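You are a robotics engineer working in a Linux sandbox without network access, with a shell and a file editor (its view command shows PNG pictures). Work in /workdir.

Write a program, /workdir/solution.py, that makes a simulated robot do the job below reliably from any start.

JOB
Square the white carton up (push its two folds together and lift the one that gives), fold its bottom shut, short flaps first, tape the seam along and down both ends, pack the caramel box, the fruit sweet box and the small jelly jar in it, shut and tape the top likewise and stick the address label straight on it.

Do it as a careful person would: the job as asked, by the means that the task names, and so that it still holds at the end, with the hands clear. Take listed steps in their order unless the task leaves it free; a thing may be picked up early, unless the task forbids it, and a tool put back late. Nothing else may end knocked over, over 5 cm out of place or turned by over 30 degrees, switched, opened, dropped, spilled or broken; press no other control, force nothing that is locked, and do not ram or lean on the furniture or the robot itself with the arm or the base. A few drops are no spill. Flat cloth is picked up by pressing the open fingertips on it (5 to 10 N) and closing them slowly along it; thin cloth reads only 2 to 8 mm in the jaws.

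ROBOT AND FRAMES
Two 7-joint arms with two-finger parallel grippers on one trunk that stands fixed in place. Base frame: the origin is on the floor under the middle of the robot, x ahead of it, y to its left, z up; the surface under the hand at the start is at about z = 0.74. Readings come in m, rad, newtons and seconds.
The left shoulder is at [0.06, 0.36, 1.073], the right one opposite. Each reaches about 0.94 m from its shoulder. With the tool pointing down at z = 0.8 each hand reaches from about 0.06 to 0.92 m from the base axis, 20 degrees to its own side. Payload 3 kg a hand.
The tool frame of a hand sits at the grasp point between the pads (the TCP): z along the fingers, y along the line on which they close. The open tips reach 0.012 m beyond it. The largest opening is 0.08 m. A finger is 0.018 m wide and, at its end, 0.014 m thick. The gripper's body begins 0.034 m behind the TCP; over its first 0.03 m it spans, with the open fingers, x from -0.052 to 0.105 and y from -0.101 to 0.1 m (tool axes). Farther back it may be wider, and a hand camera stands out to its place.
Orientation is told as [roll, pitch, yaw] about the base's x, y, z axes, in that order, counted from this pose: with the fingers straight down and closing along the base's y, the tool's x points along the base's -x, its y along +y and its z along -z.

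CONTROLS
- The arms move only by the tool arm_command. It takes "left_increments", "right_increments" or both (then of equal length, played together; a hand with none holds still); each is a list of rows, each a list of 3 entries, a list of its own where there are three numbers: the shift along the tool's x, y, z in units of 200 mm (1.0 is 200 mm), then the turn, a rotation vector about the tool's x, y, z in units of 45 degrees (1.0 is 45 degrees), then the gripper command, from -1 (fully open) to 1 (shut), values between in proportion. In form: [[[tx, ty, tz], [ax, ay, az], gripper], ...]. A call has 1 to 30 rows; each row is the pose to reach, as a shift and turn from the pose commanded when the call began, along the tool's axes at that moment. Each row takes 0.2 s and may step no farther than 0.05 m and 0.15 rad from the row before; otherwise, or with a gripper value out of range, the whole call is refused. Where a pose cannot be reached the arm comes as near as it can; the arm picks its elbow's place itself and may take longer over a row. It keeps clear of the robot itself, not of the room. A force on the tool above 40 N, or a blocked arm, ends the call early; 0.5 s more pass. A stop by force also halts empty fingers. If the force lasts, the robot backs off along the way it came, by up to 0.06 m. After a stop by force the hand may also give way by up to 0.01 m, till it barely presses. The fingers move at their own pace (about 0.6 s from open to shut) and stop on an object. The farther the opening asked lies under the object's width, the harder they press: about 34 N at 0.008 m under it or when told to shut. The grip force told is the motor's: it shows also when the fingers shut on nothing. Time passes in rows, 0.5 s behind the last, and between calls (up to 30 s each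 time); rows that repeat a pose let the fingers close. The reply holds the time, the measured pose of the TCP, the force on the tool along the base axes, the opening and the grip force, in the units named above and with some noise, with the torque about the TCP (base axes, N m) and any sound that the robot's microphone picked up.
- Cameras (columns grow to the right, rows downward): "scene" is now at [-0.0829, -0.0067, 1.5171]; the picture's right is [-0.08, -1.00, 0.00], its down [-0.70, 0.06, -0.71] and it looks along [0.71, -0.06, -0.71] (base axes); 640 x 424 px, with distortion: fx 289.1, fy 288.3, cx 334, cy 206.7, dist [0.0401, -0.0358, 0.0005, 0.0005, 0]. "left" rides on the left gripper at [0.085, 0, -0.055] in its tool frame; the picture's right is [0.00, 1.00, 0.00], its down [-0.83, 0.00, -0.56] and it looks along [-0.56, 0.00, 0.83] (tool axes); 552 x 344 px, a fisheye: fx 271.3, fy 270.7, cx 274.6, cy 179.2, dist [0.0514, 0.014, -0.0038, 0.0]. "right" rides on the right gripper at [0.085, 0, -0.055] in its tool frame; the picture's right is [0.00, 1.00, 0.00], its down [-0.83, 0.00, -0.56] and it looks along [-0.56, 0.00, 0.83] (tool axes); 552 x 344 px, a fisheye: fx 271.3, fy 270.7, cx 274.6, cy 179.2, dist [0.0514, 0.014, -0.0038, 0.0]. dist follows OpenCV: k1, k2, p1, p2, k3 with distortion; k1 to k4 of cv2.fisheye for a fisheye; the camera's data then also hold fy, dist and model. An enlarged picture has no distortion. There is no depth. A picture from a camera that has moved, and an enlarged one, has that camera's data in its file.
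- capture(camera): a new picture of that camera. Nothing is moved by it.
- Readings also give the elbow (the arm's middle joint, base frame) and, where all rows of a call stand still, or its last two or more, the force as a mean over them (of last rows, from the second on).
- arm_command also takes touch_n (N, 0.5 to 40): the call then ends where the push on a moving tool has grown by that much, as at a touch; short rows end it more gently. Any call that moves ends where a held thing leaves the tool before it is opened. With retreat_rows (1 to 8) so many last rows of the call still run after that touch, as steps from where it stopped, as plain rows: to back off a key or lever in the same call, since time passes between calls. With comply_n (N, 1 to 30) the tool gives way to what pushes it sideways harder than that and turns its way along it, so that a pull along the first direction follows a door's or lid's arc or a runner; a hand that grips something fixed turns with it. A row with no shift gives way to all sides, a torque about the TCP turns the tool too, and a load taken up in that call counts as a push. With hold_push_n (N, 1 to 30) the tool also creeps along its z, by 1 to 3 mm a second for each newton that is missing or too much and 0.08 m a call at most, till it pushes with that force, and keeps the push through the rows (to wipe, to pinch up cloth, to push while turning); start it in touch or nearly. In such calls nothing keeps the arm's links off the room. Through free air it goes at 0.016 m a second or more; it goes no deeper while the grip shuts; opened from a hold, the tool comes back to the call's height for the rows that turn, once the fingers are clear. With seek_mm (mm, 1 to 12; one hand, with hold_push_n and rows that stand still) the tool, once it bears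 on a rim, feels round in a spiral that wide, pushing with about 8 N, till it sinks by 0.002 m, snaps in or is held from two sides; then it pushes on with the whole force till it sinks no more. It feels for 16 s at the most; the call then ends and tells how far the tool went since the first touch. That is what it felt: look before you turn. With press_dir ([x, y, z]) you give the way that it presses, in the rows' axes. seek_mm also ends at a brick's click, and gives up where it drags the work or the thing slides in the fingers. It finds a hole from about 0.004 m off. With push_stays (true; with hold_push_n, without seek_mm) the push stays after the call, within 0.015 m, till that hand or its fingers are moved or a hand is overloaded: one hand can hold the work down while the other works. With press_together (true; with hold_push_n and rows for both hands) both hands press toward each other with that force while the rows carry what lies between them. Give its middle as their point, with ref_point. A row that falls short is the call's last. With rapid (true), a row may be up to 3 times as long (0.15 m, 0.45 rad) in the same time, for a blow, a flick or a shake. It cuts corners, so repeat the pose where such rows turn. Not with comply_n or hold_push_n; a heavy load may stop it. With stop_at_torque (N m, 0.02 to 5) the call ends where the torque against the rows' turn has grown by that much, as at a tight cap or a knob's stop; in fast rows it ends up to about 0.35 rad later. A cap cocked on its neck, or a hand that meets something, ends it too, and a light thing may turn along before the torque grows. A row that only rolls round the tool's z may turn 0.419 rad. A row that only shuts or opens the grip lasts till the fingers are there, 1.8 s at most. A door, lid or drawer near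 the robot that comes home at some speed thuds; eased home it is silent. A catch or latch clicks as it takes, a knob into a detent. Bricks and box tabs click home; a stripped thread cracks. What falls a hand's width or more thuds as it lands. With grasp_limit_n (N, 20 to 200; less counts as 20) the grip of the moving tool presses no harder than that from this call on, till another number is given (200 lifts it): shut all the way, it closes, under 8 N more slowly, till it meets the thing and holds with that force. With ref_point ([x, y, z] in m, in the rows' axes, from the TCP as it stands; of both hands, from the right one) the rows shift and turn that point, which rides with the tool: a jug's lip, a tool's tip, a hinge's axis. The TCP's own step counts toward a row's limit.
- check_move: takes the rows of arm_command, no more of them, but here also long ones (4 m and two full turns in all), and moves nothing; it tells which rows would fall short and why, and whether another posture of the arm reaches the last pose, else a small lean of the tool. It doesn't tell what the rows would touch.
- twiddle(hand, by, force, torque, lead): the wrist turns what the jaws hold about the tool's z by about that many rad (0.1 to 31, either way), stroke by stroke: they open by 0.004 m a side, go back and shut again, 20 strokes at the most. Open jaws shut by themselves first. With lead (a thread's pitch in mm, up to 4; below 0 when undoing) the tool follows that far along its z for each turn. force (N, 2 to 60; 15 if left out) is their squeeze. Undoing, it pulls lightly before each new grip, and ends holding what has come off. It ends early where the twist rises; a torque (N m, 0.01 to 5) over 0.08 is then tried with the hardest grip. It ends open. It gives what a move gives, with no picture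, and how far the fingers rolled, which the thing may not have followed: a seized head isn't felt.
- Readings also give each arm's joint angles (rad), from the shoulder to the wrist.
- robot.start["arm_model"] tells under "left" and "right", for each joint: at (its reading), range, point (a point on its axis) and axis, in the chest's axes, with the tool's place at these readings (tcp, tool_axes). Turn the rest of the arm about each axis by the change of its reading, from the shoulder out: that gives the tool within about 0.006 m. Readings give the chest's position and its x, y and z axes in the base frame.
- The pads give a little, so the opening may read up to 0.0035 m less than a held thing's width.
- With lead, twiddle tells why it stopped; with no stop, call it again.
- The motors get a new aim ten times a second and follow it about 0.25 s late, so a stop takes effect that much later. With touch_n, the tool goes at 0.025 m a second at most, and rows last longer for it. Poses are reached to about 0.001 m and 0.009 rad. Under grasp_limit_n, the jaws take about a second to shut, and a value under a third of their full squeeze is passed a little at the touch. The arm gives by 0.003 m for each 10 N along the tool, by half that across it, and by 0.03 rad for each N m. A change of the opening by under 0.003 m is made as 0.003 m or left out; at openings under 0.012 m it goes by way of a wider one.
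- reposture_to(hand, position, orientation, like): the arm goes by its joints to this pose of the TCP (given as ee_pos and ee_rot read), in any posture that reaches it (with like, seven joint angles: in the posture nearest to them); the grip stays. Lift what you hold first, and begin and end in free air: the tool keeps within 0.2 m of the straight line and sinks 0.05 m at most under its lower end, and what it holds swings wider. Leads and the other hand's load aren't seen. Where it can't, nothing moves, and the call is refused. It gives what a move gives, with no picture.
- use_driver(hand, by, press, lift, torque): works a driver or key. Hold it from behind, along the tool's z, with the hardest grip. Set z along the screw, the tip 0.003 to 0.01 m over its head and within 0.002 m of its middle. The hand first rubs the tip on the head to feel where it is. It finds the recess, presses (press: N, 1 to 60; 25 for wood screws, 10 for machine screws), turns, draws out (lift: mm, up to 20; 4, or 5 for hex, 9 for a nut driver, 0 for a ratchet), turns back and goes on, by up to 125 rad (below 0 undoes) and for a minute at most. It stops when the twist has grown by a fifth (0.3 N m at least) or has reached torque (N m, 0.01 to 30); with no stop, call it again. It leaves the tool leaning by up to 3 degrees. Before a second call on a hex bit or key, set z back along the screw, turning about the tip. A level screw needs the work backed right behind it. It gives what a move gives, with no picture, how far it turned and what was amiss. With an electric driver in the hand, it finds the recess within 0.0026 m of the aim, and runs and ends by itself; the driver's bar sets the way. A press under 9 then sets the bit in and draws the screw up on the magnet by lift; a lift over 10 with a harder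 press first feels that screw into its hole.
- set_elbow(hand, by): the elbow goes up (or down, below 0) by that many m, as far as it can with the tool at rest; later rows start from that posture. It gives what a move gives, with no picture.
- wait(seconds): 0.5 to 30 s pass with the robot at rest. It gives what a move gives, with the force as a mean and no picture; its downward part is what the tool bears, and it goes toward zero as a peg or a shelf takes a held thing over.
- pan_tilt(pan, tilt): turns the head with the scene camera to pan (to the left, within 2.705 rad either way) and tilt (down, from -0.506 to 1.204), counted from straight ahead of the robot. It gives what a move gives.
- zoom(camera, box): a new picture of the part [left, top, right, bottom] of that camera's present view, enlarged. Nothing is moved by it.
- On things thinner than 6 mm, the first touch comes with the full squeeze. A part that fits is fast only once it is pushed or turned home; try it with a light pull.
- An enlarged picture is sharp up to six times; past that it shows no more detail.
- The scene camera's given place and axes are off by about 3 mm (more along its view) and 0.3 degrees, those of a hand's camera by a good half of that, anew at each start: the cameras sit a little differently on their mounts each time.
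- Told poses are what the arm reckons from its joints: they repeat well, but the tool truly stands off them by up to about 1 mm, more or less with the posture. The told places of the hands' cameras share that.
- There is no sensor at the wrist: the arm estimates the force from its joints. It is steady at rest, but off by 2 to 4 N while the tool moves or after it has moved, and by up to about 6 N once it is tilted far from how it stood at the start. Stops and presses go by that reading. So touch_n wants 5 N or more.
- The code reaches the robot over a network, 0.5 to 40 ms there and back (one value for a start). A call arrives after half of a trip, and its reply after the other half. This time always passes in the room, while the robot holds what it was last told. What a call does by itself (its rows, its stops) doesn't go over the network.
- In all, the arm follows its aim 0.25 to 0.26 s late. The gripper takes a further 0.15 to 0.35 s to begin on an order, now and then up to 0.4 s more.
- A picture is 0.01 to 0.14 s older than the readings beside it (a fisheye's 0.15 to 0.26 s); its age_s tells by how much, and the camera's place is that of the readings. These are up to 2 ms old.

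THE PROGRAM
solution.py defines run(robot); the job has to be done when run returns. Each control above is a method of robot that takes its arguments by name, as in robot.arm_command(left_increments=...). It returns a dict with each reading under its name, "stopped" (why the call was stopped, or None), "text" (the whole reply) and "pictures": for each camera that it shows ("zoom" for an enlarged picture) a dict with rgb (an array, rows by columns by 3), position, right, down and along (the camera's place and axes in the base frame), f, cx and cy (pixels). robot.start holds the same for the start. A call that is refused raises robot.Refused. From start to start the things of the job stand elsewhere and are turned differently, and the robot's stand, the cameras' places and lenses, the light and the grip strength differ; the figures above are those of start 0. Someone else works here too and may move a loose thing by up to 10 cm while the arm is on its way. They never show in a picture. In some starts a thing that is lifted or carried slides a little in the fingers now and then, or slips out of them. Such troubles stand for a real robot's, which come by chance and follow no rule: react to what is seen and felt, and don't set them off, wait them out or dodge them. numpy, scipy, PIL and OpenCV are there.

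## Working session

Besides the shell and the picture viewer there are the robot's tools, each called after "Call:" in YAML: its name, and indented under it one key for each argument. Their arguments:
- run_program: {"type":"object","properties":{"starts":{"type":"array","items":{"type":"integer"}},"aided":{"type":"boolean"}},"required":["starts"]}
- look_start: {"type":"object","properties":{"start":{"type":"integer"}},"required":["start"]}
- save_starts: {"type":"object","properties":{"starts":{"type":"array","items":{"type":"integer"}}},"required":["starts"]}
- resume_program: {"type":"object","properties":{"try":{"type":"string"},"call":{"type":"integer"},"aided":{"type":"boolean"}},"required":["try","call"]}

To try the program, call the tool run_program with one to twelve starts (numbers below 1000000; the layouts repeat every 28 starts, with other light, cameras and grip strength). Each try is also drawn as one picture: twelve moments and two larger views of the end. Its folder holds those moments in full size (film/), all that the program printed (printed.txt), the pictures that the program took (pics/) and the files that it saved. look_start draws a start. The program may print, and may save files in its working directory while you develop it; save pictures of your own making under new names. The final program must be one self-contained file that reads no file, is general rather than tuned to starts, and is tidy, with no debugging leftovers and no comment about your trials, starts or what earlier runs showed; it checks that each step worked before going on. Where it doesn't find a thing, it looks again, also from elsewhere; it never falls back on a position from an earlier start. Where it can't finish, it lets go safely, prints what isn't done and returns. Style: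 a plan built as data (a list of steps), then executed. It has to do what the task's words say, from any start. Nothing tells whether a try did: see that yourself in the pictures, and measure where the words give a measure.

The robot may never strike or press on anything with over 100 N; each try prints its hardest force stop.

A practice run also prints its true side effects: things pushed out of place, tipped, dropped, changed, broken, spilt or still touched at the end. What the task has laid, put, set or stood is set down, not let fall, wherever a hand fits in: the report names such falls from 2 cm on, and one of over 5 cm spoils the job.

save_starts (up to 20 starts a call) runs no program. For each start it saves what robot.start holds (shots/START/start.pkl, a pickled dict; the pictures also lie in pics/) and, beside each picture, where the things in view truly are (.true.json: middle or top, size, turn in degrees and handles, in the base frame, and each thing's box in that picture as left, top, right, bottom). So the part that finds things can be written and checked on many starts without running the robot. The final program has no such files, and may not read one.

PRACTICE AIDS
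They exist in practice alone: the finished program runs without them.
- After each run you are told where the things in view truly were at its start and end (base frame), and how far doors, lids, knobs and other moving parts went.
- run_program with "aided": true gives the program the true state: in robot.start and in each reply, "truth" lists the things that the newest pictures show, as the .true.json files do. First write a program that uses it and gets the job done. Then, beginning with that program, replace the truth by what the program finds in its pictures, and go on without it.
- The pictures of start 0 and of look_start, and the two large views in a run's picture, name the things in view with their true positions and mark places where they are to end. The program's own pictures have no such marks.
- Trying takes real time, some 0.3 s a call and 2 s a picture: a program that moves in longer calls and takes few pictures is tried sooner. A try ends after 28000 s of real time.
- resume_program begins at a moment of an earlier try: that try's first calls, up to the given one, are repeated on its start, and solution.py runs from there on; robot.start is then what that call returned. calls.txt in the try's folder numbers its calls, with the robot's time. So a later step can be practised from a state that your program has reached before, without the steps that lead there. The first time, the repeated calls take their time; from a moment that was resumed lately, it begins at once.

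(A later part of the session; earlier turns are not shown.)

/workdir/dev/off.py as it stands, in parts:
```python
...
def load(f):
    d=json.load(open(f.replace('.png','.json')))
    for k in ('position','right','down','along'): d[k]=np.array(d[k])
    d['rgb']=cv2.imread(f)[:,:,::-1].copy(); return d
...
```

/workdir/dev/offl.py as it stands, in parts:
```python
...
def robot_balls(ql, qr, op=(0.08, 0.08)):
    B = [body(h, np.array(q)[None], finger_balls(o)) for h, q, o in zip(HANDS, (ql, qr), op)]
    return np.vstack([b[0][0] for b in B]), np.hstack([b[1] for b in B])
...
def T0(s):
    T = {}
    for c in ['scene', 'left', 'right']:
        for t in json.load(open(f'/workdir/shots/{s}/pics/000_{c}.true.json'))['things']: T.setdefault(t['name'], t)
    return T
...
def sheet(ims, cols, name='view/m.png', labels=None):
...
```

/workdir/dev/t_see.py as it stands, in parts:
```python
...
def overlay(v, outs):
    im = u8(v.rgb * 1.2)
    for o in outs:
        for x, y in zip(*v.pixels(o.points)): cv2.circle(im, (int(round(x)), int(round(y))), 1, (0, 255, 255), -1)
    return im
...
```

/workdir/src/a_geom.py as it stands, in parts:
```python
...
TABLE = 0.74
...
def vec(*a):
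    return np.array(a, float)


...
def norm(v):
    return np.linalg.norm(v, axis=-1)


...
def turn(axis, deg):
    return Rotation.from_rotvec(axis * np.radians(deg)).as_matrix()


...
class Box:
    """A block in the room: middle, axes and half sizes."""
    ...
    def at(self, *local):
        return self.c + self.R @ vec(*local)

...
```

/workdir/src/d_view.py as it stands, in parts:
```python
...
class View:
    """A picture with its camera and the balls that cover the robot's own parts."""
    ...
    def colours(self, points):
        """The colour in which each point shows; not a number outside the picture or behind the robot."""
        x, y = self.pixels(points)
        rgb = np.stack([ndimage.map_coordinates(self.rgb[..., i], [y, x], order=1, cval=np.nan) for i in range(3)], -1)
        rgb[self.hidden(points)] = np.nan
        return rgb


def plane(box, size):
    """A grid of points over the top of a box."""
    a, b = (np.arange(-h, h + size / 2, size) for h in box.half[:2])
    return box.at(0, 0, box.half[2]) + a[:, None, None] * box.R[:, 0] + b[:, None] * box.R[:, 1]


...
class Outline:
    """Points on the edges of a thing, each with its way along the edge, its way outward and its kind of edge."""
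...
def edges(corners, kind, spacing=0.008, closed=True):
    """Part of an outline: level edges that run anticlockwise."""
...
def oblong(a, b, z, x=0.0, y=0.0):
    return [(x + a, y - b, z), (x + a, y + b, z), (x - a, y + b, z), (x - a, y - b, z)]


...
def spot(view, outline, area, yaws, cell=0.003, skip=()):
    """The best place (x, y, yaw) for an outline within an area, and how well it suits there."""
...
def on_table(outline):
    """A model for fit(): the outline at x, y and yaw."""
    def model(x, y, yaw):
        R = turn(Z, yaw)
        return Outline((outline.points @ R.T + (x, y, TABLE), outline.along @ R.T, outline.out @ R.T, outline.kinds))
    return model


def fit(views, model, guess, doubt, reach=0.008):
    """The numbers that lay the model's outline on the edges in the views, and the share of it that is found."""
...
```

View /workdir/start0/pics/000_scene.png

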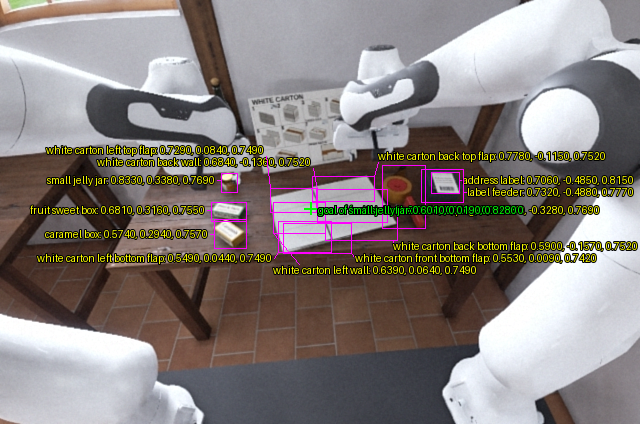

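```bash
cd /workdir && ls runs; for r in 012 014 018 021; do f=$(ls -d runs/${r}_* | head -1)/solution.py; echo "=== $f"; n=$(grep -n '^def run' $f | tail -1 | cut -d: -f1); tail -n +$n $f; done
```

```text
004_start0
005_start0
006_start0
007_start0
008_start20
009_start20
010_start20
011_start20
012_start20
013_start20
014_start20
015_start20
016_start20
017_start20
018_start20
019_start9
020_start20
021_start20
022_start20
023_start20
024_start20
025_start20
026_start20
027_start20
028_start20
029_start20
029_start8
030_start20
031_start20
032_start20
033_start20
034_start20
035_start20
036_start20
037_start20
038_start20
039_start20
040_start0
040_start1
040_start2
040_start3
=== runs/012_start20/solution.py
def run(robot):
    b = Bot(robot)
    def pd(d): return (b.R['right'].T @ d).tolist()
    V = -0.01
    for tl, tr, hr in [(8, 25, 0.0105), (8, 5, 0.0100), (5, -8, 0.002), (4, 25, 0.009)]:
        T = truth(robot.capture(camera='scene')); t = T['white carton inside']; C = Rz(t['yaw']); u, v, w = C.T; o = np.array(t['top']) + v * 0.0475; o[2] = 0.74
        at = lambda a, c, d: o + C @ A(a, c, d)
        RL = tool(-w * cs(tl) + u * sn(tl), -u); RR = tool(-w * cs(tr) - u * sn(tr), -u)
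        pr = at(0.3, V, hr) - RR @ A(0.0088, 0, 0.012)
        b.path(left=b.line('left', at(-0.135, V, 0.06), RL, 0.0), right=b.line('right', pr + w * 0.04, RR, 0.0))
        b.path(left=b.line('left', at(-0.135, V, 0.018), RL, 0.0, step=0.01), right=b.line('right', pr, RR, 0.0, step=0.01))
        b.go('left', at(-0.135, V, 0.005), step=0.002, touch_n=6)
        b.go('right', pr - u * 0.03, step=0.003, touch_n=6); show(b, 'push')
        zoomat(b, 'left', at(-0.125, V, 0), 0.03)
        for F in (10, 18, 26):
            b.path(right=[(b.p['right'] + w * 0.0003 * i, RR, 0.0) for i in range(1, 11)], hold_push_n=F, press_dir=pd(-u))
            now = truth(b.last)['white carton left wall']['now']
            print(tl, tr, hr, F, C.T @ (b.p['right'] - o), C.T @ (b.p['left'] - o), b.last['left_ft_force'], now)
            if now > 6: break
        if now > 2.6: break
        b.go('right', b.p['right'] + u * 0.025, step=0.005)
    zoomat(b, 'scene', at(0.08, 0, 0.05), 0.2)
=== runs/014_start20/solution.py
def run(robot):
    b = Bot(robot)
    C = Rz(-78); u, v, w = C.T; o = A(0.555, -0.053, 0.74)
    at = lambda a, c, d: o + C @ A(a, c, d)
    RR = tool(-w * cs(25) - u * sn(25), -u)
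    def now(): return truth(b.last)['white carton left wall']['now']
    def fold(a): return at(0.1195 + 0.17 * cs(a), -0.01, 0.0035 + 0.17 * sn(a)) - RR @ A(0.0088, 0, 0.012)
    def arc(a0, a1): 
        b.path(right=[(fold(a), RR, 0.0) for a in np.linspace(a0, a1, int(abs(a1 - a0) / 1.5) + 2)[1:]]); r = b.last
        print(a1, now(), (C.T @ r['left_ft_force']).round(1), (C.T @ r['right_ft_force']).round(1), (C.T @ (truth(r)['white carton inside']['top'] - o)).round(3))
    arc(6, 10); arc(10, 20); arc(20, 35); arc(35, 50); arc(50, 65)
    RL = tool(-w * cs(21) + u * sn(21), -u)
    b.skip = ['table']
    b.go('left', b.p['left'] + b.R['left'] @ A(0.0088, 0, 0.012) - RL @ A(0.0088, 0, 0.012), RL)
    arc(65, 80); arc(80, 90)
    zoomat(b, 'scene', at(0.0, 0, 0.08), 0.2)
    for a in range(90, 35, -10): arc(a, a - 10)
    zoomat(b, 'scene', at(0.0, 0, 0.08), 0.2)
=== runs/018_start20/solution.py
def run(robot):
    b = Bot(robot)
    C = Rz(-78); u, v, w = C.T; o = A(0.555, -0.053, 0.74)
    at = lambda a, c, d: o + C @ A(a, c, d)
    def now(): return ctrue(b.last)[2]
    def say(t): globals()['say'](b, t, C)
    RR = tool(-w * cs(10) - u * sn(10), u)
    b.go('right', b.p['right'] + w * 0.02, R0); b.go('right', None, RR, 0.06)
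    b.go('right', at(0.1, 0, 0.2)); b.go('right', at(0.1, 0, 0.17), step=0.003, touch_n=5); say('on')
    dn = lambda: (b.R['right'].T @ -w).tolist()
    b.path(right=[(b.p['right'], RR, 0.06)] * 4, hold_push_n=6, press_dir=dn())
    b.go('left', b.p['left'] - u * 0.2 + w * 0.1); say('left off')
    def arc(a1, F=6):
        a0 = now(); p0 = b.p['right']
        W = [(p0 + u * 0.17 * (cs(a) - cs(a0)) + w * 0.17 * (sn(a) - sn(a0)), RR, 0.06) for a in np.linspace(a0, a1, int(abs(a1 - a0) / 2) + 2)[1:]]
        b.path(right=W, **(dict(hold_push_n=F, press_dir=dn()) if F else {})); b.last = robot.wait(seconds=0.6); say('arc %d' % a1)
    arc(115); arc(130, 0); arc(145, 0); arc(160, 0)
    for t in (2, 10):
        b.last = robot.wait(seconds=t); say('wait %d' % t)
    p0 = b.p['right']; a0 = now()
    for a in range(150, 79, -10):
        b.go('right', p0 + u * 0.17 * (cs(a) - cs(a0)) + w * 0.17 * (sn(a) - sn(a0)) + w * 0.0002 * (160 - a), step=0.004); b.last = robot.wait(seconds=0.6); say('up %d' % a)
    b.go('right', b.p['right'] + w * 0.03); say('free')
    b.last = robot.wait(seconds=20); say('wait')
=== runs/021_start20/solution.py
def run(robot):
    b = Bot(robot); b.skip = []
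    rep = robot.capture(camera='scene')
    c, C, th, _ = ctrue(rep); u, v, w = C.T
    u = A(u[0], u[1], 0); v = np.cross(Z, u); C = np.stack([u, v, Z], 1)
    b.go('right', [0.5, -0.45, 1.1], R0)
    R = tool(v, -u); g = C @ A(0.085 * cs(th), -0.137 + 0.018, 0.085 + 0.00175)
    b.go('left', b.p['left'] + A(-0.15, 0, 0.1))
    b.go('left', c + g - v * 0.06, R, 0.04)
    b.go('left', c + g, step=0.01)
    b.go('left', g=0.0, grasp_limit_n=20); say(b, 'pinch'); print(b.last['left_grip_width'], b.last['left_joint angles'])
    c1 = A(0.62, -0.09, 0.74 + 0.137); dyaw = 68
    def at(k, dz, m=0):
        Q = Rz(dyaw * m) @ Rot.from_rotvec(-u * np.pi / 2 * k).as_matrix()
        cc = c + (c1 - c) * k; cc[2] = 0.74 + 0.0885 * cs(90 * k) + 0.137 * sn(90 * k) + dz
        return (cc + Q @ g, Q @ R, 0.0)
    b.path(left=[at(0, z) for z in (0.005, 0.01, 0.02, 0.03)]); say(b, 'lift')
    b.path(left=[at(k, 0.03) for k in np.linspace(0, 0.5, 12)[1:]]); say(b, 'half')
    b.path(left=[at(k, 0.03) for k in np.linspace(0.5, 1, 12)[1:]]); say(b, 'full')
    b.path(left=[at(1, 0.03, k) for k in np.linspace(0, 1, 15)[1:]]); say(b, 'yaw')
    b.go('left', at(1, 0.0, 1)[0], step=0.004); say(b, 'down')
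    b.go('left', g=0.03); b.go('left', b.p['left'] + Z * 0.05); say(b, 'free')
    say(b, 'end', rep=zoomat(b, 'scene', c1, 0.22))
    print(b.last['left_joint angles'], b.last['right_joint angles'])
```

```bash
cd /workdir && for r in 030 031 037 039; do f=$(ls -d runs/${r}_* | head -1)/solution.py; echo "=== $f"; n=$(grep -n '^def run' $f | tail -1 | cut -d: -f1); tail -n +$n $f; done; cat dev/lay.py; python3 dev/lay.py >/dev/null 2>&1; ls -la view | tail -30
```

```text
=== runs/030_start20/solution.py
def run(robot):
    robot, rig, g = scene20(robot)
    Rg = turn(Z, -1); og = vec(0.759, -0.453, 0.769)
    rig.room['gun'] = Box(og, Rg, (0.154, 0.063, 0.029)); rig.room['carton 2'] = Box(g.o, g.C, (0.125, 0.09, 0.06))
    grip = Pose(og + Rg @ GRIP, Rg @ GT, 0.04)
    rig.approach('right', [grip + Z * 0.08, grip], ['gun']); say(rig, 'over')
    rig.move('right', grip + Z * 0.015, step=0.01); rig.move('right', grip, step=0.003, touch_n=8); print(rig.pose('right').p - grip.p)
    rig.jaws('right', 0); print(rig.width('right'), rig.reading['right_grasp_force'])
    rig.move('right', grip.jaws(0) + Z * 0.1, step=0.01); del rig.room['gun']; rig.load['right'] = gun_load()
    robot.capture(camera='right'); rig.reading = robot.wait(seconds=0.5); g.say('lifted')
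    rig.approach('left', [g.hold(-0.075, 0.08), g.hold(-0.075)], ['carton']); say(rig, 'over'); del rig.room['carton 2']
    rig.move('left', g.hold(-0.075, 0.0), step=0.005); rig.play({'left': [rig.pose('left')] * 5}, hold_push_n=18, push_stays=True, press_dir=(rig.pose('left').R.T @ -Z).tolist()); g.say('held')
    path = [g.gun(0.17, -0.05, 140), g.gun(0.136, 0, 140), g.gun(0.12, 0.0125, 115), g.gun(0.04, 0.0125, 115)]
    rig.approach('right', path, ['carton', 'arm']); g.say('ready'); print(rig.joints('left'), rig.joints('right'))
    robot.capture(camera='left'); zoomat(rig, 'scene', g.at(0.1, 0, 0), 0.15)
=== runs/031_start20/solution.py
def run(robot):
    robot, rig, g = scene20(robot)
    rig.load['right'] = gun_load(); rig.opening['right'] = 0
    rig.move('right', g.gun(0.143, -0.05, 140), step=0.005); g.say('near')
    for a in (0.138, 0.136, 0.134, 0.132):
        rig.move('right', g.gun(a, -0.05, 140), step=0.002); g.say('in %.3f' % a)
    for h in (-0.04, -0.02, -0.006):
        rig.move('right', g.gun(0.132, h, 140), step=0.003); g.say('up %.3f' % h)
    rig.play({'right': [g.gun(0.1205 + 0.0125 * cos(a), -0.003 + 0.0125 * sin(a), 140 - 25 * a / 90) for a in range(0, 91, 5)]}); g.say('corner')
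    zoomat(rig, 'scene', g.at(0.1, 0, 0), 0.08)
    for a in (0.1, 0.05):
        rig.move('right', g.gun(a, 0.0095, 115), step=0.004); g.say('along %.3f' % a)
    zoomat(rig, 'scene', g.at(0.1, 0, 0), 0.08); robot.capture(camera='left')
    print(list(robot.T))
=== runs/037_start20/solution.py
def run(robot):
    robot, rig, c, d = lscene(robot)
    p = 35; s = np.cross(Z, d)
    rig.jaws('right', 0.03)
    ch = []
    for side in (1, -1):
        pin = Pose(c - d * 0.048 + Z * 0.002, axes(d * cos(p) - Z * sin(p), s * side), 0.03)
        f = rig.postures('right', [pin - d * 0.04, pin, pin - d * 0.1 + Z * 0.1], ['feeder'])
        if f: ch.append((f[0][0], side, f, pin))
    _, side, f, pin = min(ch); print(side, f[0][0], f[0][1][0])
    rig.travel('right', f)
    rig.reading = robot.pan_tilt(pan=-0.7, tilt=0.75)
    eye = c - d * 0.06 + s * 0.3 + Z * 0.06; al = unit(c - d * 0.06 - eye)
    R = axes(al, Z) @ turn(Y, 34.25)
    if 1: R = axes(al, -Z) @ turn(Y, 34.25)
    rig.approach('left', [Pose(eye - R @ vec(0.085, 0, -0.055), R, 0.08)])
    rig.move('right', pin, step=0.005); lsay(rig, 'at'); zoomat(rig, 'left', c - d * 0.03, 0.07)
    rig.jaws('right', 0); lsay(rig, 'shut'); zoomat(rig, 'left', c - d * 0.03, 0.07)
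    for k in (0.01, 0.03, 0.06, 0.1):
        rig.move('right', pin.jaws(0) - d * k * 0.8 + Z * k * 0.6, step=0.004); lsay(rig, 'pull %.2f' % k); zoomat(rig, 'left', c - d * (0.03 + k / 2), 0.08)
    zoomat(rig, 'right', rig.pose('right').p + d * 0.04, 0.06)
=== runs/039_start20/solution.py
def run(robot):
    robot, rig, c, d = lscene(robot); rig.opening['right'] = 0
    s = np.cross(Z, d); goal = vec(0.58, -0.2, 0.754); e = goal + d * 0.057
    def lay(a3, a2, p, op=0):
        v = lambda a: d * cos(a) - Z * sin(a)
        return Pose(e - 0.038 * v(a3) - 0.038 * v(a2) - 0.029 * v(p), axes(v(p), s), op)
    eye = goal - d * 0.03 + s * 0.3 + Z * 0.12; al = unit(goal + Z * 0.02 - eye)
    R = axes(al, -Z) @ turn(Y, 34.25)
    rig.approach('left', [Pose(eye - R @ vec(0.085, 0, -0.055) + Z * 0.04, R, 0.08)])
    K = [(53, 48, 35), (25, 48, 45), (0, 40, 52), (0, 20, 58), (0, 2, 62)]
    rig.approach('right', [lay(*K[0]) + Z * 0.03] + [lay(*k) for k in K])
    for k in K:
        rig.move('right', lay(*k), step=0.004); zoomat(rig, 'left', goal + Z * 0.02, 0.06);  rig.reading = robot.wait(seconds=0.5); lsay(rig, 'lay %s' % (k,))
    rig.jaws('right', 0.012); lsay(rig, 'open'); zoomat(rig, 'left', goal + Z * 0.02, 0.06)
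    t = rig.pose('right')
    rig.move('right', t - t.R[:, 2] * 0.03 - d * 0.01, step=0.003); lsay(rig, 'back'); zoomat(rig, 'left', goal + Z * 0.02, 0.06)
    rig.move('right', t - t.R[:, 2] * 0.06 - d * 0.04, step=0.003); lsay(rig, 'back'); zoomat(rig, 'left', goal + Z * 0.02, 0.06)
import sys; sys.path.insert(0,'/workdir/dev')
from off import *
import pickle
def T0(s):
    T={}
    for c in ['scene','left','right']:
        for t in json.load(open(f'/workdir/shots/{s}/pics/000_{c}.true.json'))['things']: T.setdefault(t['name'],t)
    return T
def cframe(T):
    t=T['white carton inside']; R=Rz(t['yaw']); o=np.array(t['top'])+R[:,1]*0.0475; o[2]=0.74
    return o,R
if __name__=='__main__':
    ims=[]
    for s in range(28):
        T=T0(s); o,R=cframe(T)
        pic=load(f'shots/{s}/pics/000_scene.png')
        im=rect(pic,o,R[:,0],R[:,1],(-0.55,0.75),(-0.3,0.6),0.004,0)
        cv2.putText(im,'%d  %.2f %.2f %d'%(s,o[0],o[1],T['white carton inside']['yaw']+90),(3,im.shape[0]-5),0,0.4,(0,255,255),1)
        out=[]
        for n in ['caramel box','fruit sweet box','small jelly jar','red tape gun','label feeder','leaflet']:
            if n in T:
                t=T[n]; c=R.T@(np.array(t['centre'])-o); Q=R.T@Rz(t['yaw'])
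                cs=np.array([c+Q@A(a*t['size'][0]/2,b*t['size'][1]/2,0) for a,b in[(1,1),(1,-1),(-1,-1),(-1,1)]])
                cv2.polylines(im,[np.int32(np.stack([(cs[:,0]+0.55)/0.004,(0.6-cs[:,1])/0.004],1))],True,(0,255,0))
                if 'gun' in n: out.append('gun gap %.3f v %.3f yaw %d'%((c+Q@A(0.037,0.008,0))[0]-0.054-0.292,(c+Q@A(0.037,0.008,0))[1],t['yaw']-T['white carton inside']['yaw']-90))
                elif 'feed' in n or 'leaf' in n: out.append('%s %.2f %.2f %d'%(n[:4],c[0],c[1],t['yaw']-T['white carton inside']['yaw']))
                else: out.append('%.3f@%.2f'%(-0.122-cs[:,0].max(),c[1]))
        print(s,' | '.join(out)); ims.append(im)
    cv2.imwrite('view/m.png',np.vstack([np.hstack(ims[i:i+6]+[ims[0]*0]*(6-len(ims[i:i+6]))) for i in range(0,28,6)]))
total 5256
drwxr-xr-x  2 agent agent    4096 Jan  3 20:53 .
drwxr-xr-x 10 agent agent    4096 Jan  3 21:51 ..
-rw-r--r--  1 agent agent 3311221 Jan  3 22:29 m.png
-rw-r--r--  1 agent agent 2056903 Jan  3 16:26 m2.png
```

View /workdir/view/m.png

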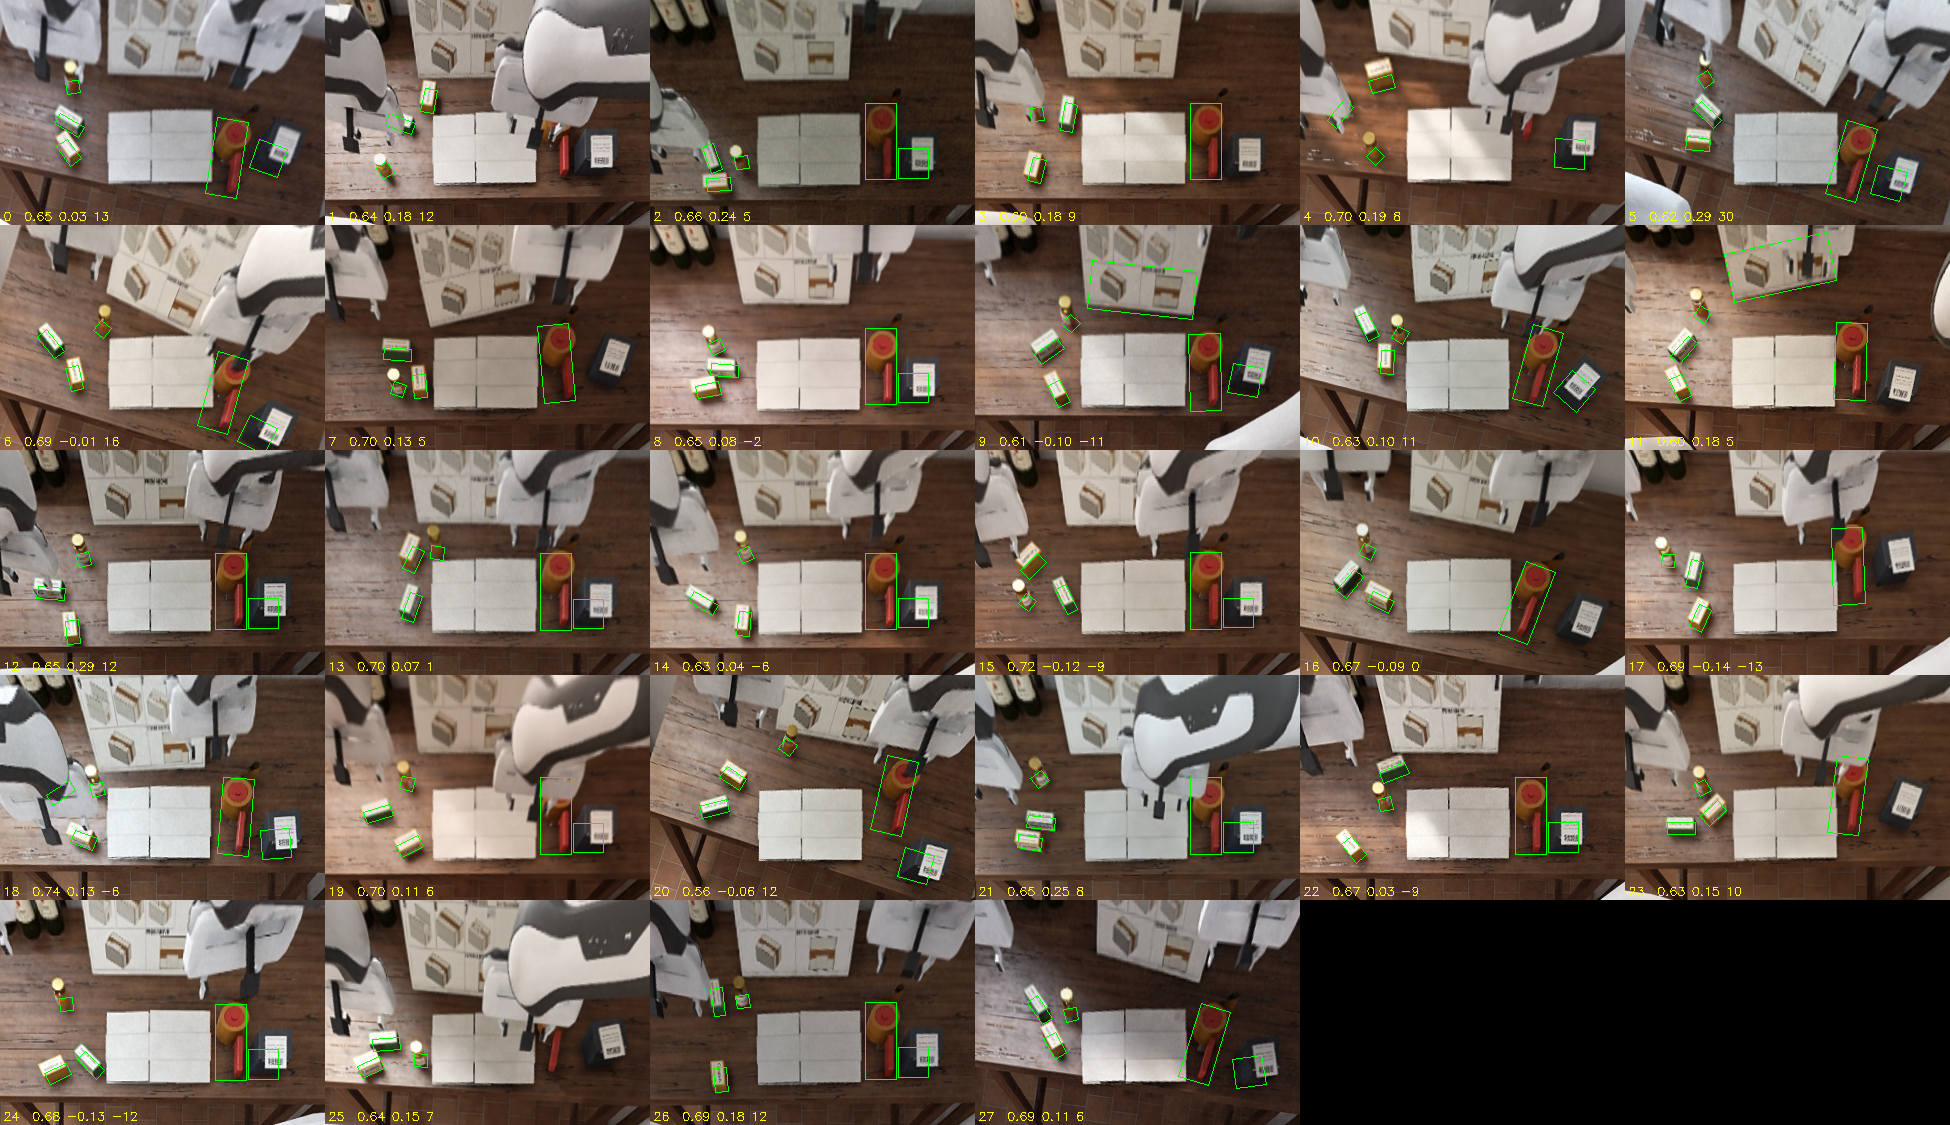

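```bash
cd /workdir && python3 dev/lay.py; cat dev/e_short2.py dev/e_long.py; python3 - <<'E'
import json
for t in json.load(open('/workdir/shots/20/pics/000_scene.true.json'))['things']: print({k:v for k,v in t.items() if k!='box'})
E
```

```text
0 0.103@-0.01 | 0.090@0.10 | 0.107@0.25 | gun gap 0.012 v 0.006 yaw -9 | labe 0.52 -0.03 -20
1 -0.023@0.20 | 0.067@0.10 | 0.151@-0.08
2 0.104@-0.14 | 0.137@-0.03 | 0.032@-0.05 | gun gap 0.021 v 0.071 yaw 0 | labe 0.51 -0.05 0
3 0.144@-0.08 | 0.019@0.13 | 0.150@0.14 | gun gap 0.020 v 0.071 yaw 0
4 0.047@0.26 | 0.212@0.14 | 0.089@-0.03 | labe 0.53 -0.02 -3
5 0.084@0.02 | 0.041@0.14 | 0.069@0.28 | gun gap 0.013 v -0.009 yaw -17 | labe 0.51 -0.13 -15
6 0.092@-0.01 | 0.171@0.12 | -0.019@0.18 | gun gap 0.000 v -0.034 yaw -16 | labe 0.48 -0.24 -26
7 0.018@-0.05 | 0.080@0.08 | 0.101@-0.06 | gun gap 0.018 v 0.082 yaw 5
8 0.142@-0.06 | 0.072@0.02 | 0.127@0.11 | gun gap 0.020 v 0.071 yaw 0 | labe 0.50 -0.05 0
9 0.048@-0.07 | 0.072@0.09 | 0.007@0.21 | gun gap 0.016 v 0.047 yaw 1 | labe 0.53 -0.02 -11 | leaf 0.12 0.34 -6
10 0.051@0.05 | 0.111@0.20 | -0.009@0.16 | gun gap 0.057 v 0.075 yaw -16 | labe 0.55 -0.06 -41
11 0.162@-0.05 | 0.137@0.10 | 0.081@0.24 | gun gap 0.000 v 0.090 yaw -2 | leaf 0.07 0.43 12
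12 0.106@-0.13 | 0.166@0.03 | 0.061@0.16 | gun gap 0.020 v 0.071 yaw 0 | labe 0.50 -0.05 0
13 0.032@0.16 | 0.039@-0.03 | -0.051@0.19 | gun gap 0.021 v 0.069 yaw 0 | labe 0.50 -0.06 0
14 0.020@-0.10 | 0.154@-0.01 | 0.010@0.18 | gun gap 0.021 v 0.071 yaw 0 | labe 0.51 -0.05 0
15 0.142@0.13 | 0.016@0.00 | 0.181@-0.01 | gun gap 0.020 v 0.072 yaw 0 | labe 0.50 -0.05 0
16 0.050@-0.01 | 0.173@0.06 | 0.123@0.19 | gun gap 0.018 v 0.026 yaw -21
17 0.082@-0.07 | 0.114@0.10 | 0.228@0.16 | gun gap -0.013 v 0.172 yaw 2
18 0.038@-0.06 | 0.124@0.13 | 0.007@0.14 | gun gap 0.043 v 0.071 yaw -5 | labe 0.55 -0.08 4
19 0.035@-0.09 | 0.155@0.04 | 0.066@0.16 | gun gap 0.021 v 0.072 yaw 0 | labe 0.51 -0.05 0
20 0.040@0.19 | 0.111@0.06 | -0.160@0.31 | gun gap 0.083 v 0.154 yaw -13 | labe 0.51 -0.17 -16
21 0.158@-0.07 | 0.106@0.01 | 0.132@0.18 | gun gap 0.020 v 0.073 yaw 0 | labe 0.51 -0.05 0
22 0.161@-0.10 | -0.009@0.21 | 0.054@0.08 | gun gap 0.020 v 0.073 yaw 0 | labe 0.50 -0.05 0
23 0.021@0.05 | 0.147@-0.01 | 0.081@0.15 | gun gap -0.008 v 0.154 yaw -7
24 0.142@-0.10 | 0.009@-0.06 | 0.135@0.18 | gun gap 0.021 v 0.067 yaw 0 | labe 0.51 -0.06 0
25 0.189@-0.07 | 0.125@0.02 | 0.018@-0.04
26 0.113@-0.12 | 0.124@0.19 | 0.027@0.19 | gun gap 0.020 v 0.072 yaw 0 | labe 0.51 -0.05 0
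27 0.061@0.02 | 0.118@0.16 | 0.013@0.14 | gun gap 0.026 v 0.060 yaw -17 | labe 0.55 -0.09 9
Z = A(0, 0, 1)
def run(robot):
    b = Bot(robot); b.skip = []
    c, C, th, _ = ctrue(b.last); u = A(*C[:2, 0], 0); w = np.cross(Z, u)
    S = {'left': -1, 'right': 1}
    def pose(s, a, r=0.05, out=0.0, up=0.0):
        r = np.interp(a, [90, 130, 160], [0.05, 0.042, 0.034])
        R = tool(-Z * cs(10) - s * u * sn(10), w)
        k = np.sign(R[:, 1] @ (-s * u))
        d = Z * cs(a) - s * u * sn(a); n = s * u * cs(a) + Z * sn(a)
        tips = [R @ A(0, k * y, 0.012) for y in (0.04, 0.054)]
        tip = min(tips, key=lambda t: t @ n)
        P = c + s * u * (0.12 + out) + Z * (0.0495 + up) - w * 0.026 + d * r + n * 0.0035
        return P - n * (tip @ n) - d * (np.mean(tips, 0) @ d), R, 0.08
    def arc(a0, a1, **kw):
        r = b.path(**{h: [pose(S[h], a) for a in np.linspace(a0, a1, int(abs(a1 - a0) / 4) + 2)] for h in S}, **kw); say(b, 'arc %d' % a1); return r['stopped']
    arc(50, 130)
    for a in range(130, 175, 10):
        if arc(a, a + 10, touch_n=15): break
    arc(a, 50)
Z = A(0, 0, 1)
def run(robot):
    b = Bot(robot); b.skip = []
    c, C, th, _ = ctrue(b.last); u = A(*C[:2, 0], 0); w = np.cross(Z, u)
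    S = {'left': 1, 'right': -1}
    def pose(s, a, r=0.055, out=0.0, up=0.0):
        t = 5 if s > 0 else 35
        R = tool(-Z * cs(t) - s * w * sn(t), -u)
        k = np.sign(R[:, 1] @ (-s * w))
        d = Z * cs(a) - s * w * sn(a); n = s * w * cs(a) + Z * sn(a)
        tips = [R @ A(0, k * y, 0.012) for y in (0.04, 0.054)]
        tip = min(tips, key=lambda t: t @ n)
        P = c + s * w * (0.085 + out) + Z * (0.053 + up) + d * r + n * 0.0035
        return P - n * (tip @ n) - d * (np.mean(tips, 0) @ d), R, 0.08
    def both(f, step=0.04, **kw): return b.path(**{h: b.line(h, *f(S[h]), step=step) for h in S}, **kw)
    b.path(left=b.line('left', b.p['left'] + Z * 0.1 - u * 0.1), right=b.line('right', b.p['right'] + Z * 0.1 + u * 0.05 - w * 0.05))
    b.go('right', [0.45, -0.4, 1.1], R0)
    both(lambda s: pose(s, 0, out=0.03, up=0.1))
    both(lambda s: pose(s, 0, out=0.02), 0.02)
    def arc(a0, a1):
        r = b.path(**{h: [pose(S[h], a) for a in np.linspace(a0, a1, int(abs(a1 - a0) / 3) + 2)] for h in S}, touch_n=15); say(b, 'arc %d' % a1)
        return r['stopped']
    for a0, a1 in ((0, 8), (8, 16), (16, 30), (30, 60), (60, 90)):
        if arc(a0, a1): break
    zoomat(b, 'scene', c, 0.22)
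    print(b.last['left_joint angles'], b.last['right_joint angles'])
{'name': 'white carton', 'centre': [0.556, -0.059, 0.742], 'size': [0.24, 0.106, 0.004], 'yaw': -78.0, 'tilt': 0, 'foot_top_z': [0.74, 0.743]}
{'name': 'caramel box', 'centre': [0.693, 0.192, 0.757], 'size': [0.095, 0.052, 0.034], 'yaw': 68.0, 'tilt': 0, 'foot_top_z': [0.74, 0.774]}
{'name': 'white carton inside', 'top': [0.51, -0.068, 0.828], 'size': [0.228, 0.158], 'yaw': -78.0}
{'name': 'fruit sweet box', 'centre': [0.559, 0.241, 0.755], 'size': [0.11, 0.048, 0.03], 'yaw': 117.0, 'tilt': 0, 'foot_top_z': [0.74, 0.77]}
{'name': 'small jelly jar', 'centre': [0.862, 0.005, 0.769], 'size': [0.052, 0.052, 0.058], 'yaw': 155.0, 'tilt': 0, 'foot_top_z': [0.74, 0.798]}
{'name': 'address label', 'centre': [0.476, -0.594, 0.815], 'size': [0.076, 0.114, 0.0], 'yaw': -94.0, 'tilt': 0, 'foot_top_z': [0.814, 0.816]}
{'name': 'white carton back bottom flap', 'centre': [0.496, -0.244, 0.752], 'handles': [[0.47, -0.29, 0.752]], 'moves': 'turns', 'axis': [0.2, -0.98, 0.0], 'pivot': [0.538, -0.236, 0.752], 'now': 0.0, 'shut_open': [90.0, 0.0]}
{'name': 'white carton back wall', 'centre': [0.59, -0.225, 0.752], 'moves': 'turns', 'axis': [-0.98, -0.2, 0.0], 'pivot': [0.615, -0.343, 0.75], 'now': 178.0, 'shut_open': [90.0, 0.0]}
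{'name': 'white carton left wall', 'centre': [0.549, -0.024, 0.749], 'moves': 'turns', 'axis': [-0.98, -0.2, 0.0], 'pivot': [0.566, -0.107, 0.75], 'now': 2.0, 'shut_open': [90.0, 0.0]}
{'name': 'white carton left top flap', 'centre': [0.64, -0.006, 0.749], 'handles': [[0.674, 0.001, 0.749]], 'moves': 'turns', 'axis': [-0.2, 0.98, -0.03], 'pivot': [0.597, -0.014, 0.749], 'now': 0.0, 'shut_open': [90.0, 0.0]}
{'name': 'white carton back top flap', 'centre': [0.685, -0.206, 0.752], 'handles': [[0.719, -0.199, 0.752]], 'moves': 'turns', 'axis': [-0.2, 0.98, 0.0], 'pivot': [0.642, -0.214, 0.752], 'now': 0.0, 'shut_open': [90.0, 0.0]}
{'name': 'white carton left bottom flap', 'centre': [0.459, -0.043, 0.749], 'handles': [[0.43, -0.077, 0.75]], 'moves': 'turns', 'axis': [0.2, -0.98, 0.03], 'pivot': [0.501, -0.034, 0.749], 'now': 0.0, 'shut_open': [90.0, 0.0]}
{'name': 'white carton front top flap', 'centre': [0.651, -0.039, 0.742], 'handles': [[0.685, -0.032, 0.742]], 'moves': 'turns', 'axis': [0.2, -0.98, 0.0], 'pivot': [0.608, -0.048, 0.742], 'now': 0.0, 'shut_open': [90.0, 0.0]}
{'name': 'white carton front bottom flap', 'centre': [0.462, -0.078, 0.742], 'handles': [[0.42, -0.047, 0.742]], 'moves': 'turns', 'axis': [-0.2, 0.98, 0.0], 'pivot': [0.504, -0.069, 0.742], 'now': 0.0, 'shut_open': [90.0, 0.0]}
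{'name': 'red tape gun', 'centre': [0.759, -0.453, 0.769], 'size': [0.307, 0.125, 0.058], 'yaw': -1.0, 'tilt': 0, 'foot_top_z': [0.74, 0.798], 'handles': [[0.665, -0.469, 0.769]]}
{'name': 'label feeder', 'centre': [0.502, -0.596, 0.777], 'size': [0.12, 0.118, 0.075], 'yaw': -94.0, 'tilt': 0, 'foot_top_z': [0.74, 0.815]}
```

```bash
cd /workdir
python3 - <<'E'
exec(open('/workdir/dev/offl.py').read())
ims=[]
for s in range(4):
    d=pickle.load(open(f'runs/040_start{s}/survey.pkl','rb'))
    ims.append(np.array(d['full']['rgb'])*1.2)
    print([np.array(z['rgb']).shape for z in d['z']], d['z'][0]['f'])
sheet(ims,2)
E
```

```text
[(422, 640, 3), (422, 640, 3)] 710.6
[(422, 640, 3), (422, 640, 3)] 825.4
[(422, 640, 3), (422, 640, 3)] 713.6
[(422, 640, 3), (422, 640, 3)] 831.3
```

View /workdir/view/m.png

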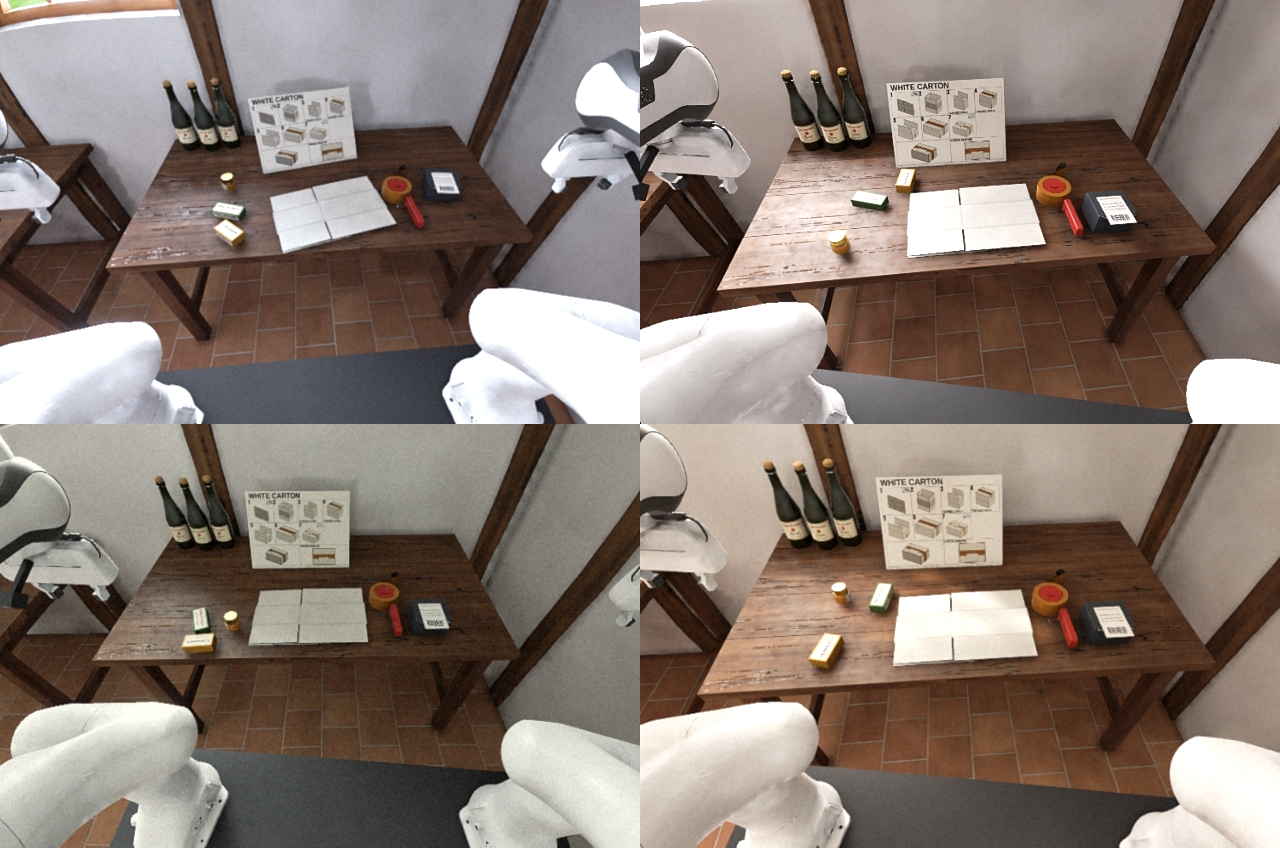

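```bash
cd /workdir && cat > /tmp/a.py <<'E'
exec(open('/workdir/dev/t_see.py').read().split("if __name__")[0])
ims=[]
for s in range(4):
    d=pickle.load(open(f'runs/040_start{s}/survey.pkl','rb'))
    v=View(d['full'],*robot_balls(*d['q'])); zs=[View(z,*robot_balls(*d['q'])) for z in d['z']]
    best=None
    for dep in (0.33,0.34,0.35,0.36,0.37,0.38):
        x,sc=spot(v,Outline(edges(oblong(dep,0.7,0),wood_edge,0.03)),Box((0.87,0,0),np.eye(3),(0.2,0.4,0)),range(-20,21),0.008)
        if best is None or sc>best[0]: best=sc,x,dep
    m=lambda x,y,a,dep,wid: on_table(Outline(*[edges([p,q],wood_edge,norm(np.subtract(p,q))/30,False) for p,q in zip(oblong(dep,wid,0),np.roll(oblong(dep,wid,0),-1,0))]))(x,y,a)
    x,q=fit([v],m,[*best[1],best[2],0.7],vec(.02,.02,2,.02,.02),0.02); print(s,best[0].round(2),x.round(3),q)
    l,sc=spot(v,OUTLINES['leaflet'],Box((x[0]+0.05,x[1],0),turn(Z,x[2]),(0.15,0.4,0)),range(-40,41,2),0.005); print('leaf',l,sc)
    ims.append(overlay(v,[m(*x),on_table(OUTLINES['leaflet'])(*l)])[50:320])
sheet(ims,2)
for s in (9,11): print(T0(s)['leaflet'])
E
python3 /tmp/a.py
```

```text
0 0.78 [ 0.865 -0.034  0.449  0.376  0.701] 0.825
leaf [ 0.96009012  0.00676812 10.        ] 0.99992734
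1 0.82 [ 0.837  0.139 12.654  0.371  0.695] 0.875
leaf [ 0.93633943  0.21641262 12.        ] 0.9989833
2 0.84 [0.837 0.165 5.04  0.372 0.693] 0.8583333333333333
leaf [0.94187242 0.23017452 4.        ] 1.0
3 0.87 [0.791 0.13  8.887 0.372 0.697] 0.8666666666666667
leaf [0.89689654 0.19456119 8.        ] 0.99871635
{'name': 'leaflet', 'centre': [0.921, -0.285, 0.873], 'size': [0.42, 0.193, 0.265], 'yaw': -107.0, 'tilt': 0, 'foot_top_z': [0.74, 1.005], 'box': [270, 93, 382, 177]}
{'name': 'leaflet', 'centre': [1.036, 0.142, 0.873], 'size': [0.42, 0.193, 0.265], 'yaw': -73.0, 'tilt': 0, 'foot_top_z': [0.74, 1.005], 'box': [286, 93, 389, 171]}
```

View /workdir/view/m.png

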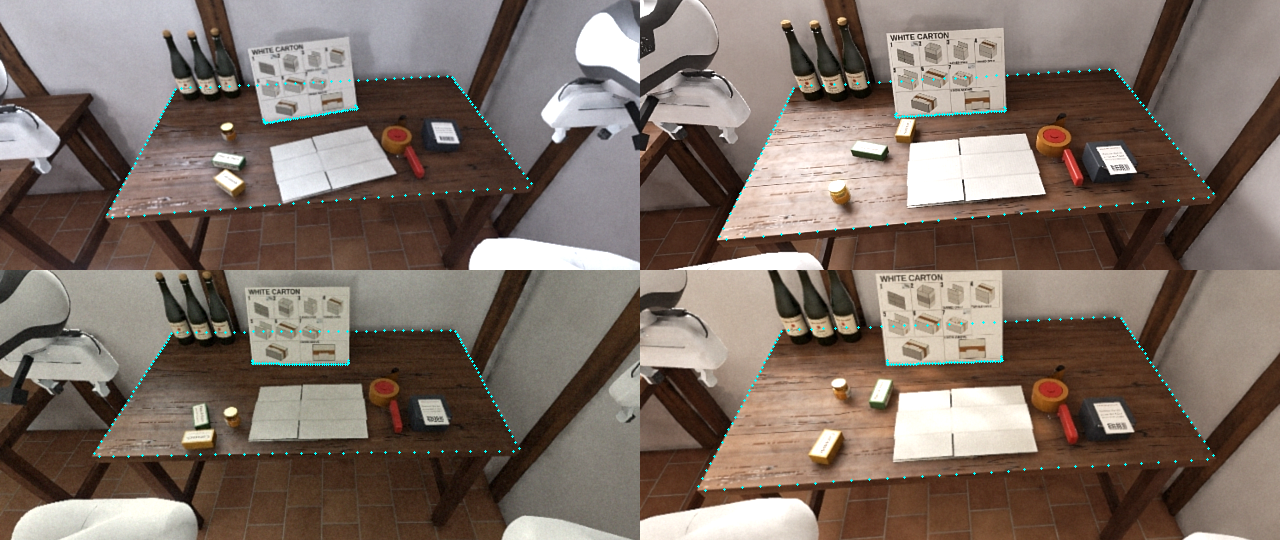

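```bash
cd /workdir && cat > /tmp/a.py <<'E'
exec(open('/workdir/dev/t_see.py').read().split("if __name__")[0])
ims=[]
X0=[[0.865,-0.034,0.449,0.376],[0.837,0.139,12.654,0.371],[0.837,0.165,5.04,0.372],[0.791,0.13,8.887,0.372]]
for s in range(4):
    d=pickle.load(open(f'runs/040_start{s}/survey.pkl','rb'))
    zs=[View(z,*robot_balls(*d['q'])) for z in d['z']]
    x=X0[s]; t=Box((x[0],x[1],TABLE),turn(Z,x[2]),(0,0,0))
    g=plane(Box(t.at(-x[3],0,0),t.R,(0.06,0.7,0)),0.001)
    im=np.fmax(zs[0].colours(g),zs[1].colours(g))[::-1,::-1]*1.5
    im[60,::20]=(0,255,255); im[60,1::20]=(0,255,255)
    ims.append(im)
sheet(ims,1)
E
python3 /tmp/a.py
```

```text
(no output)
```

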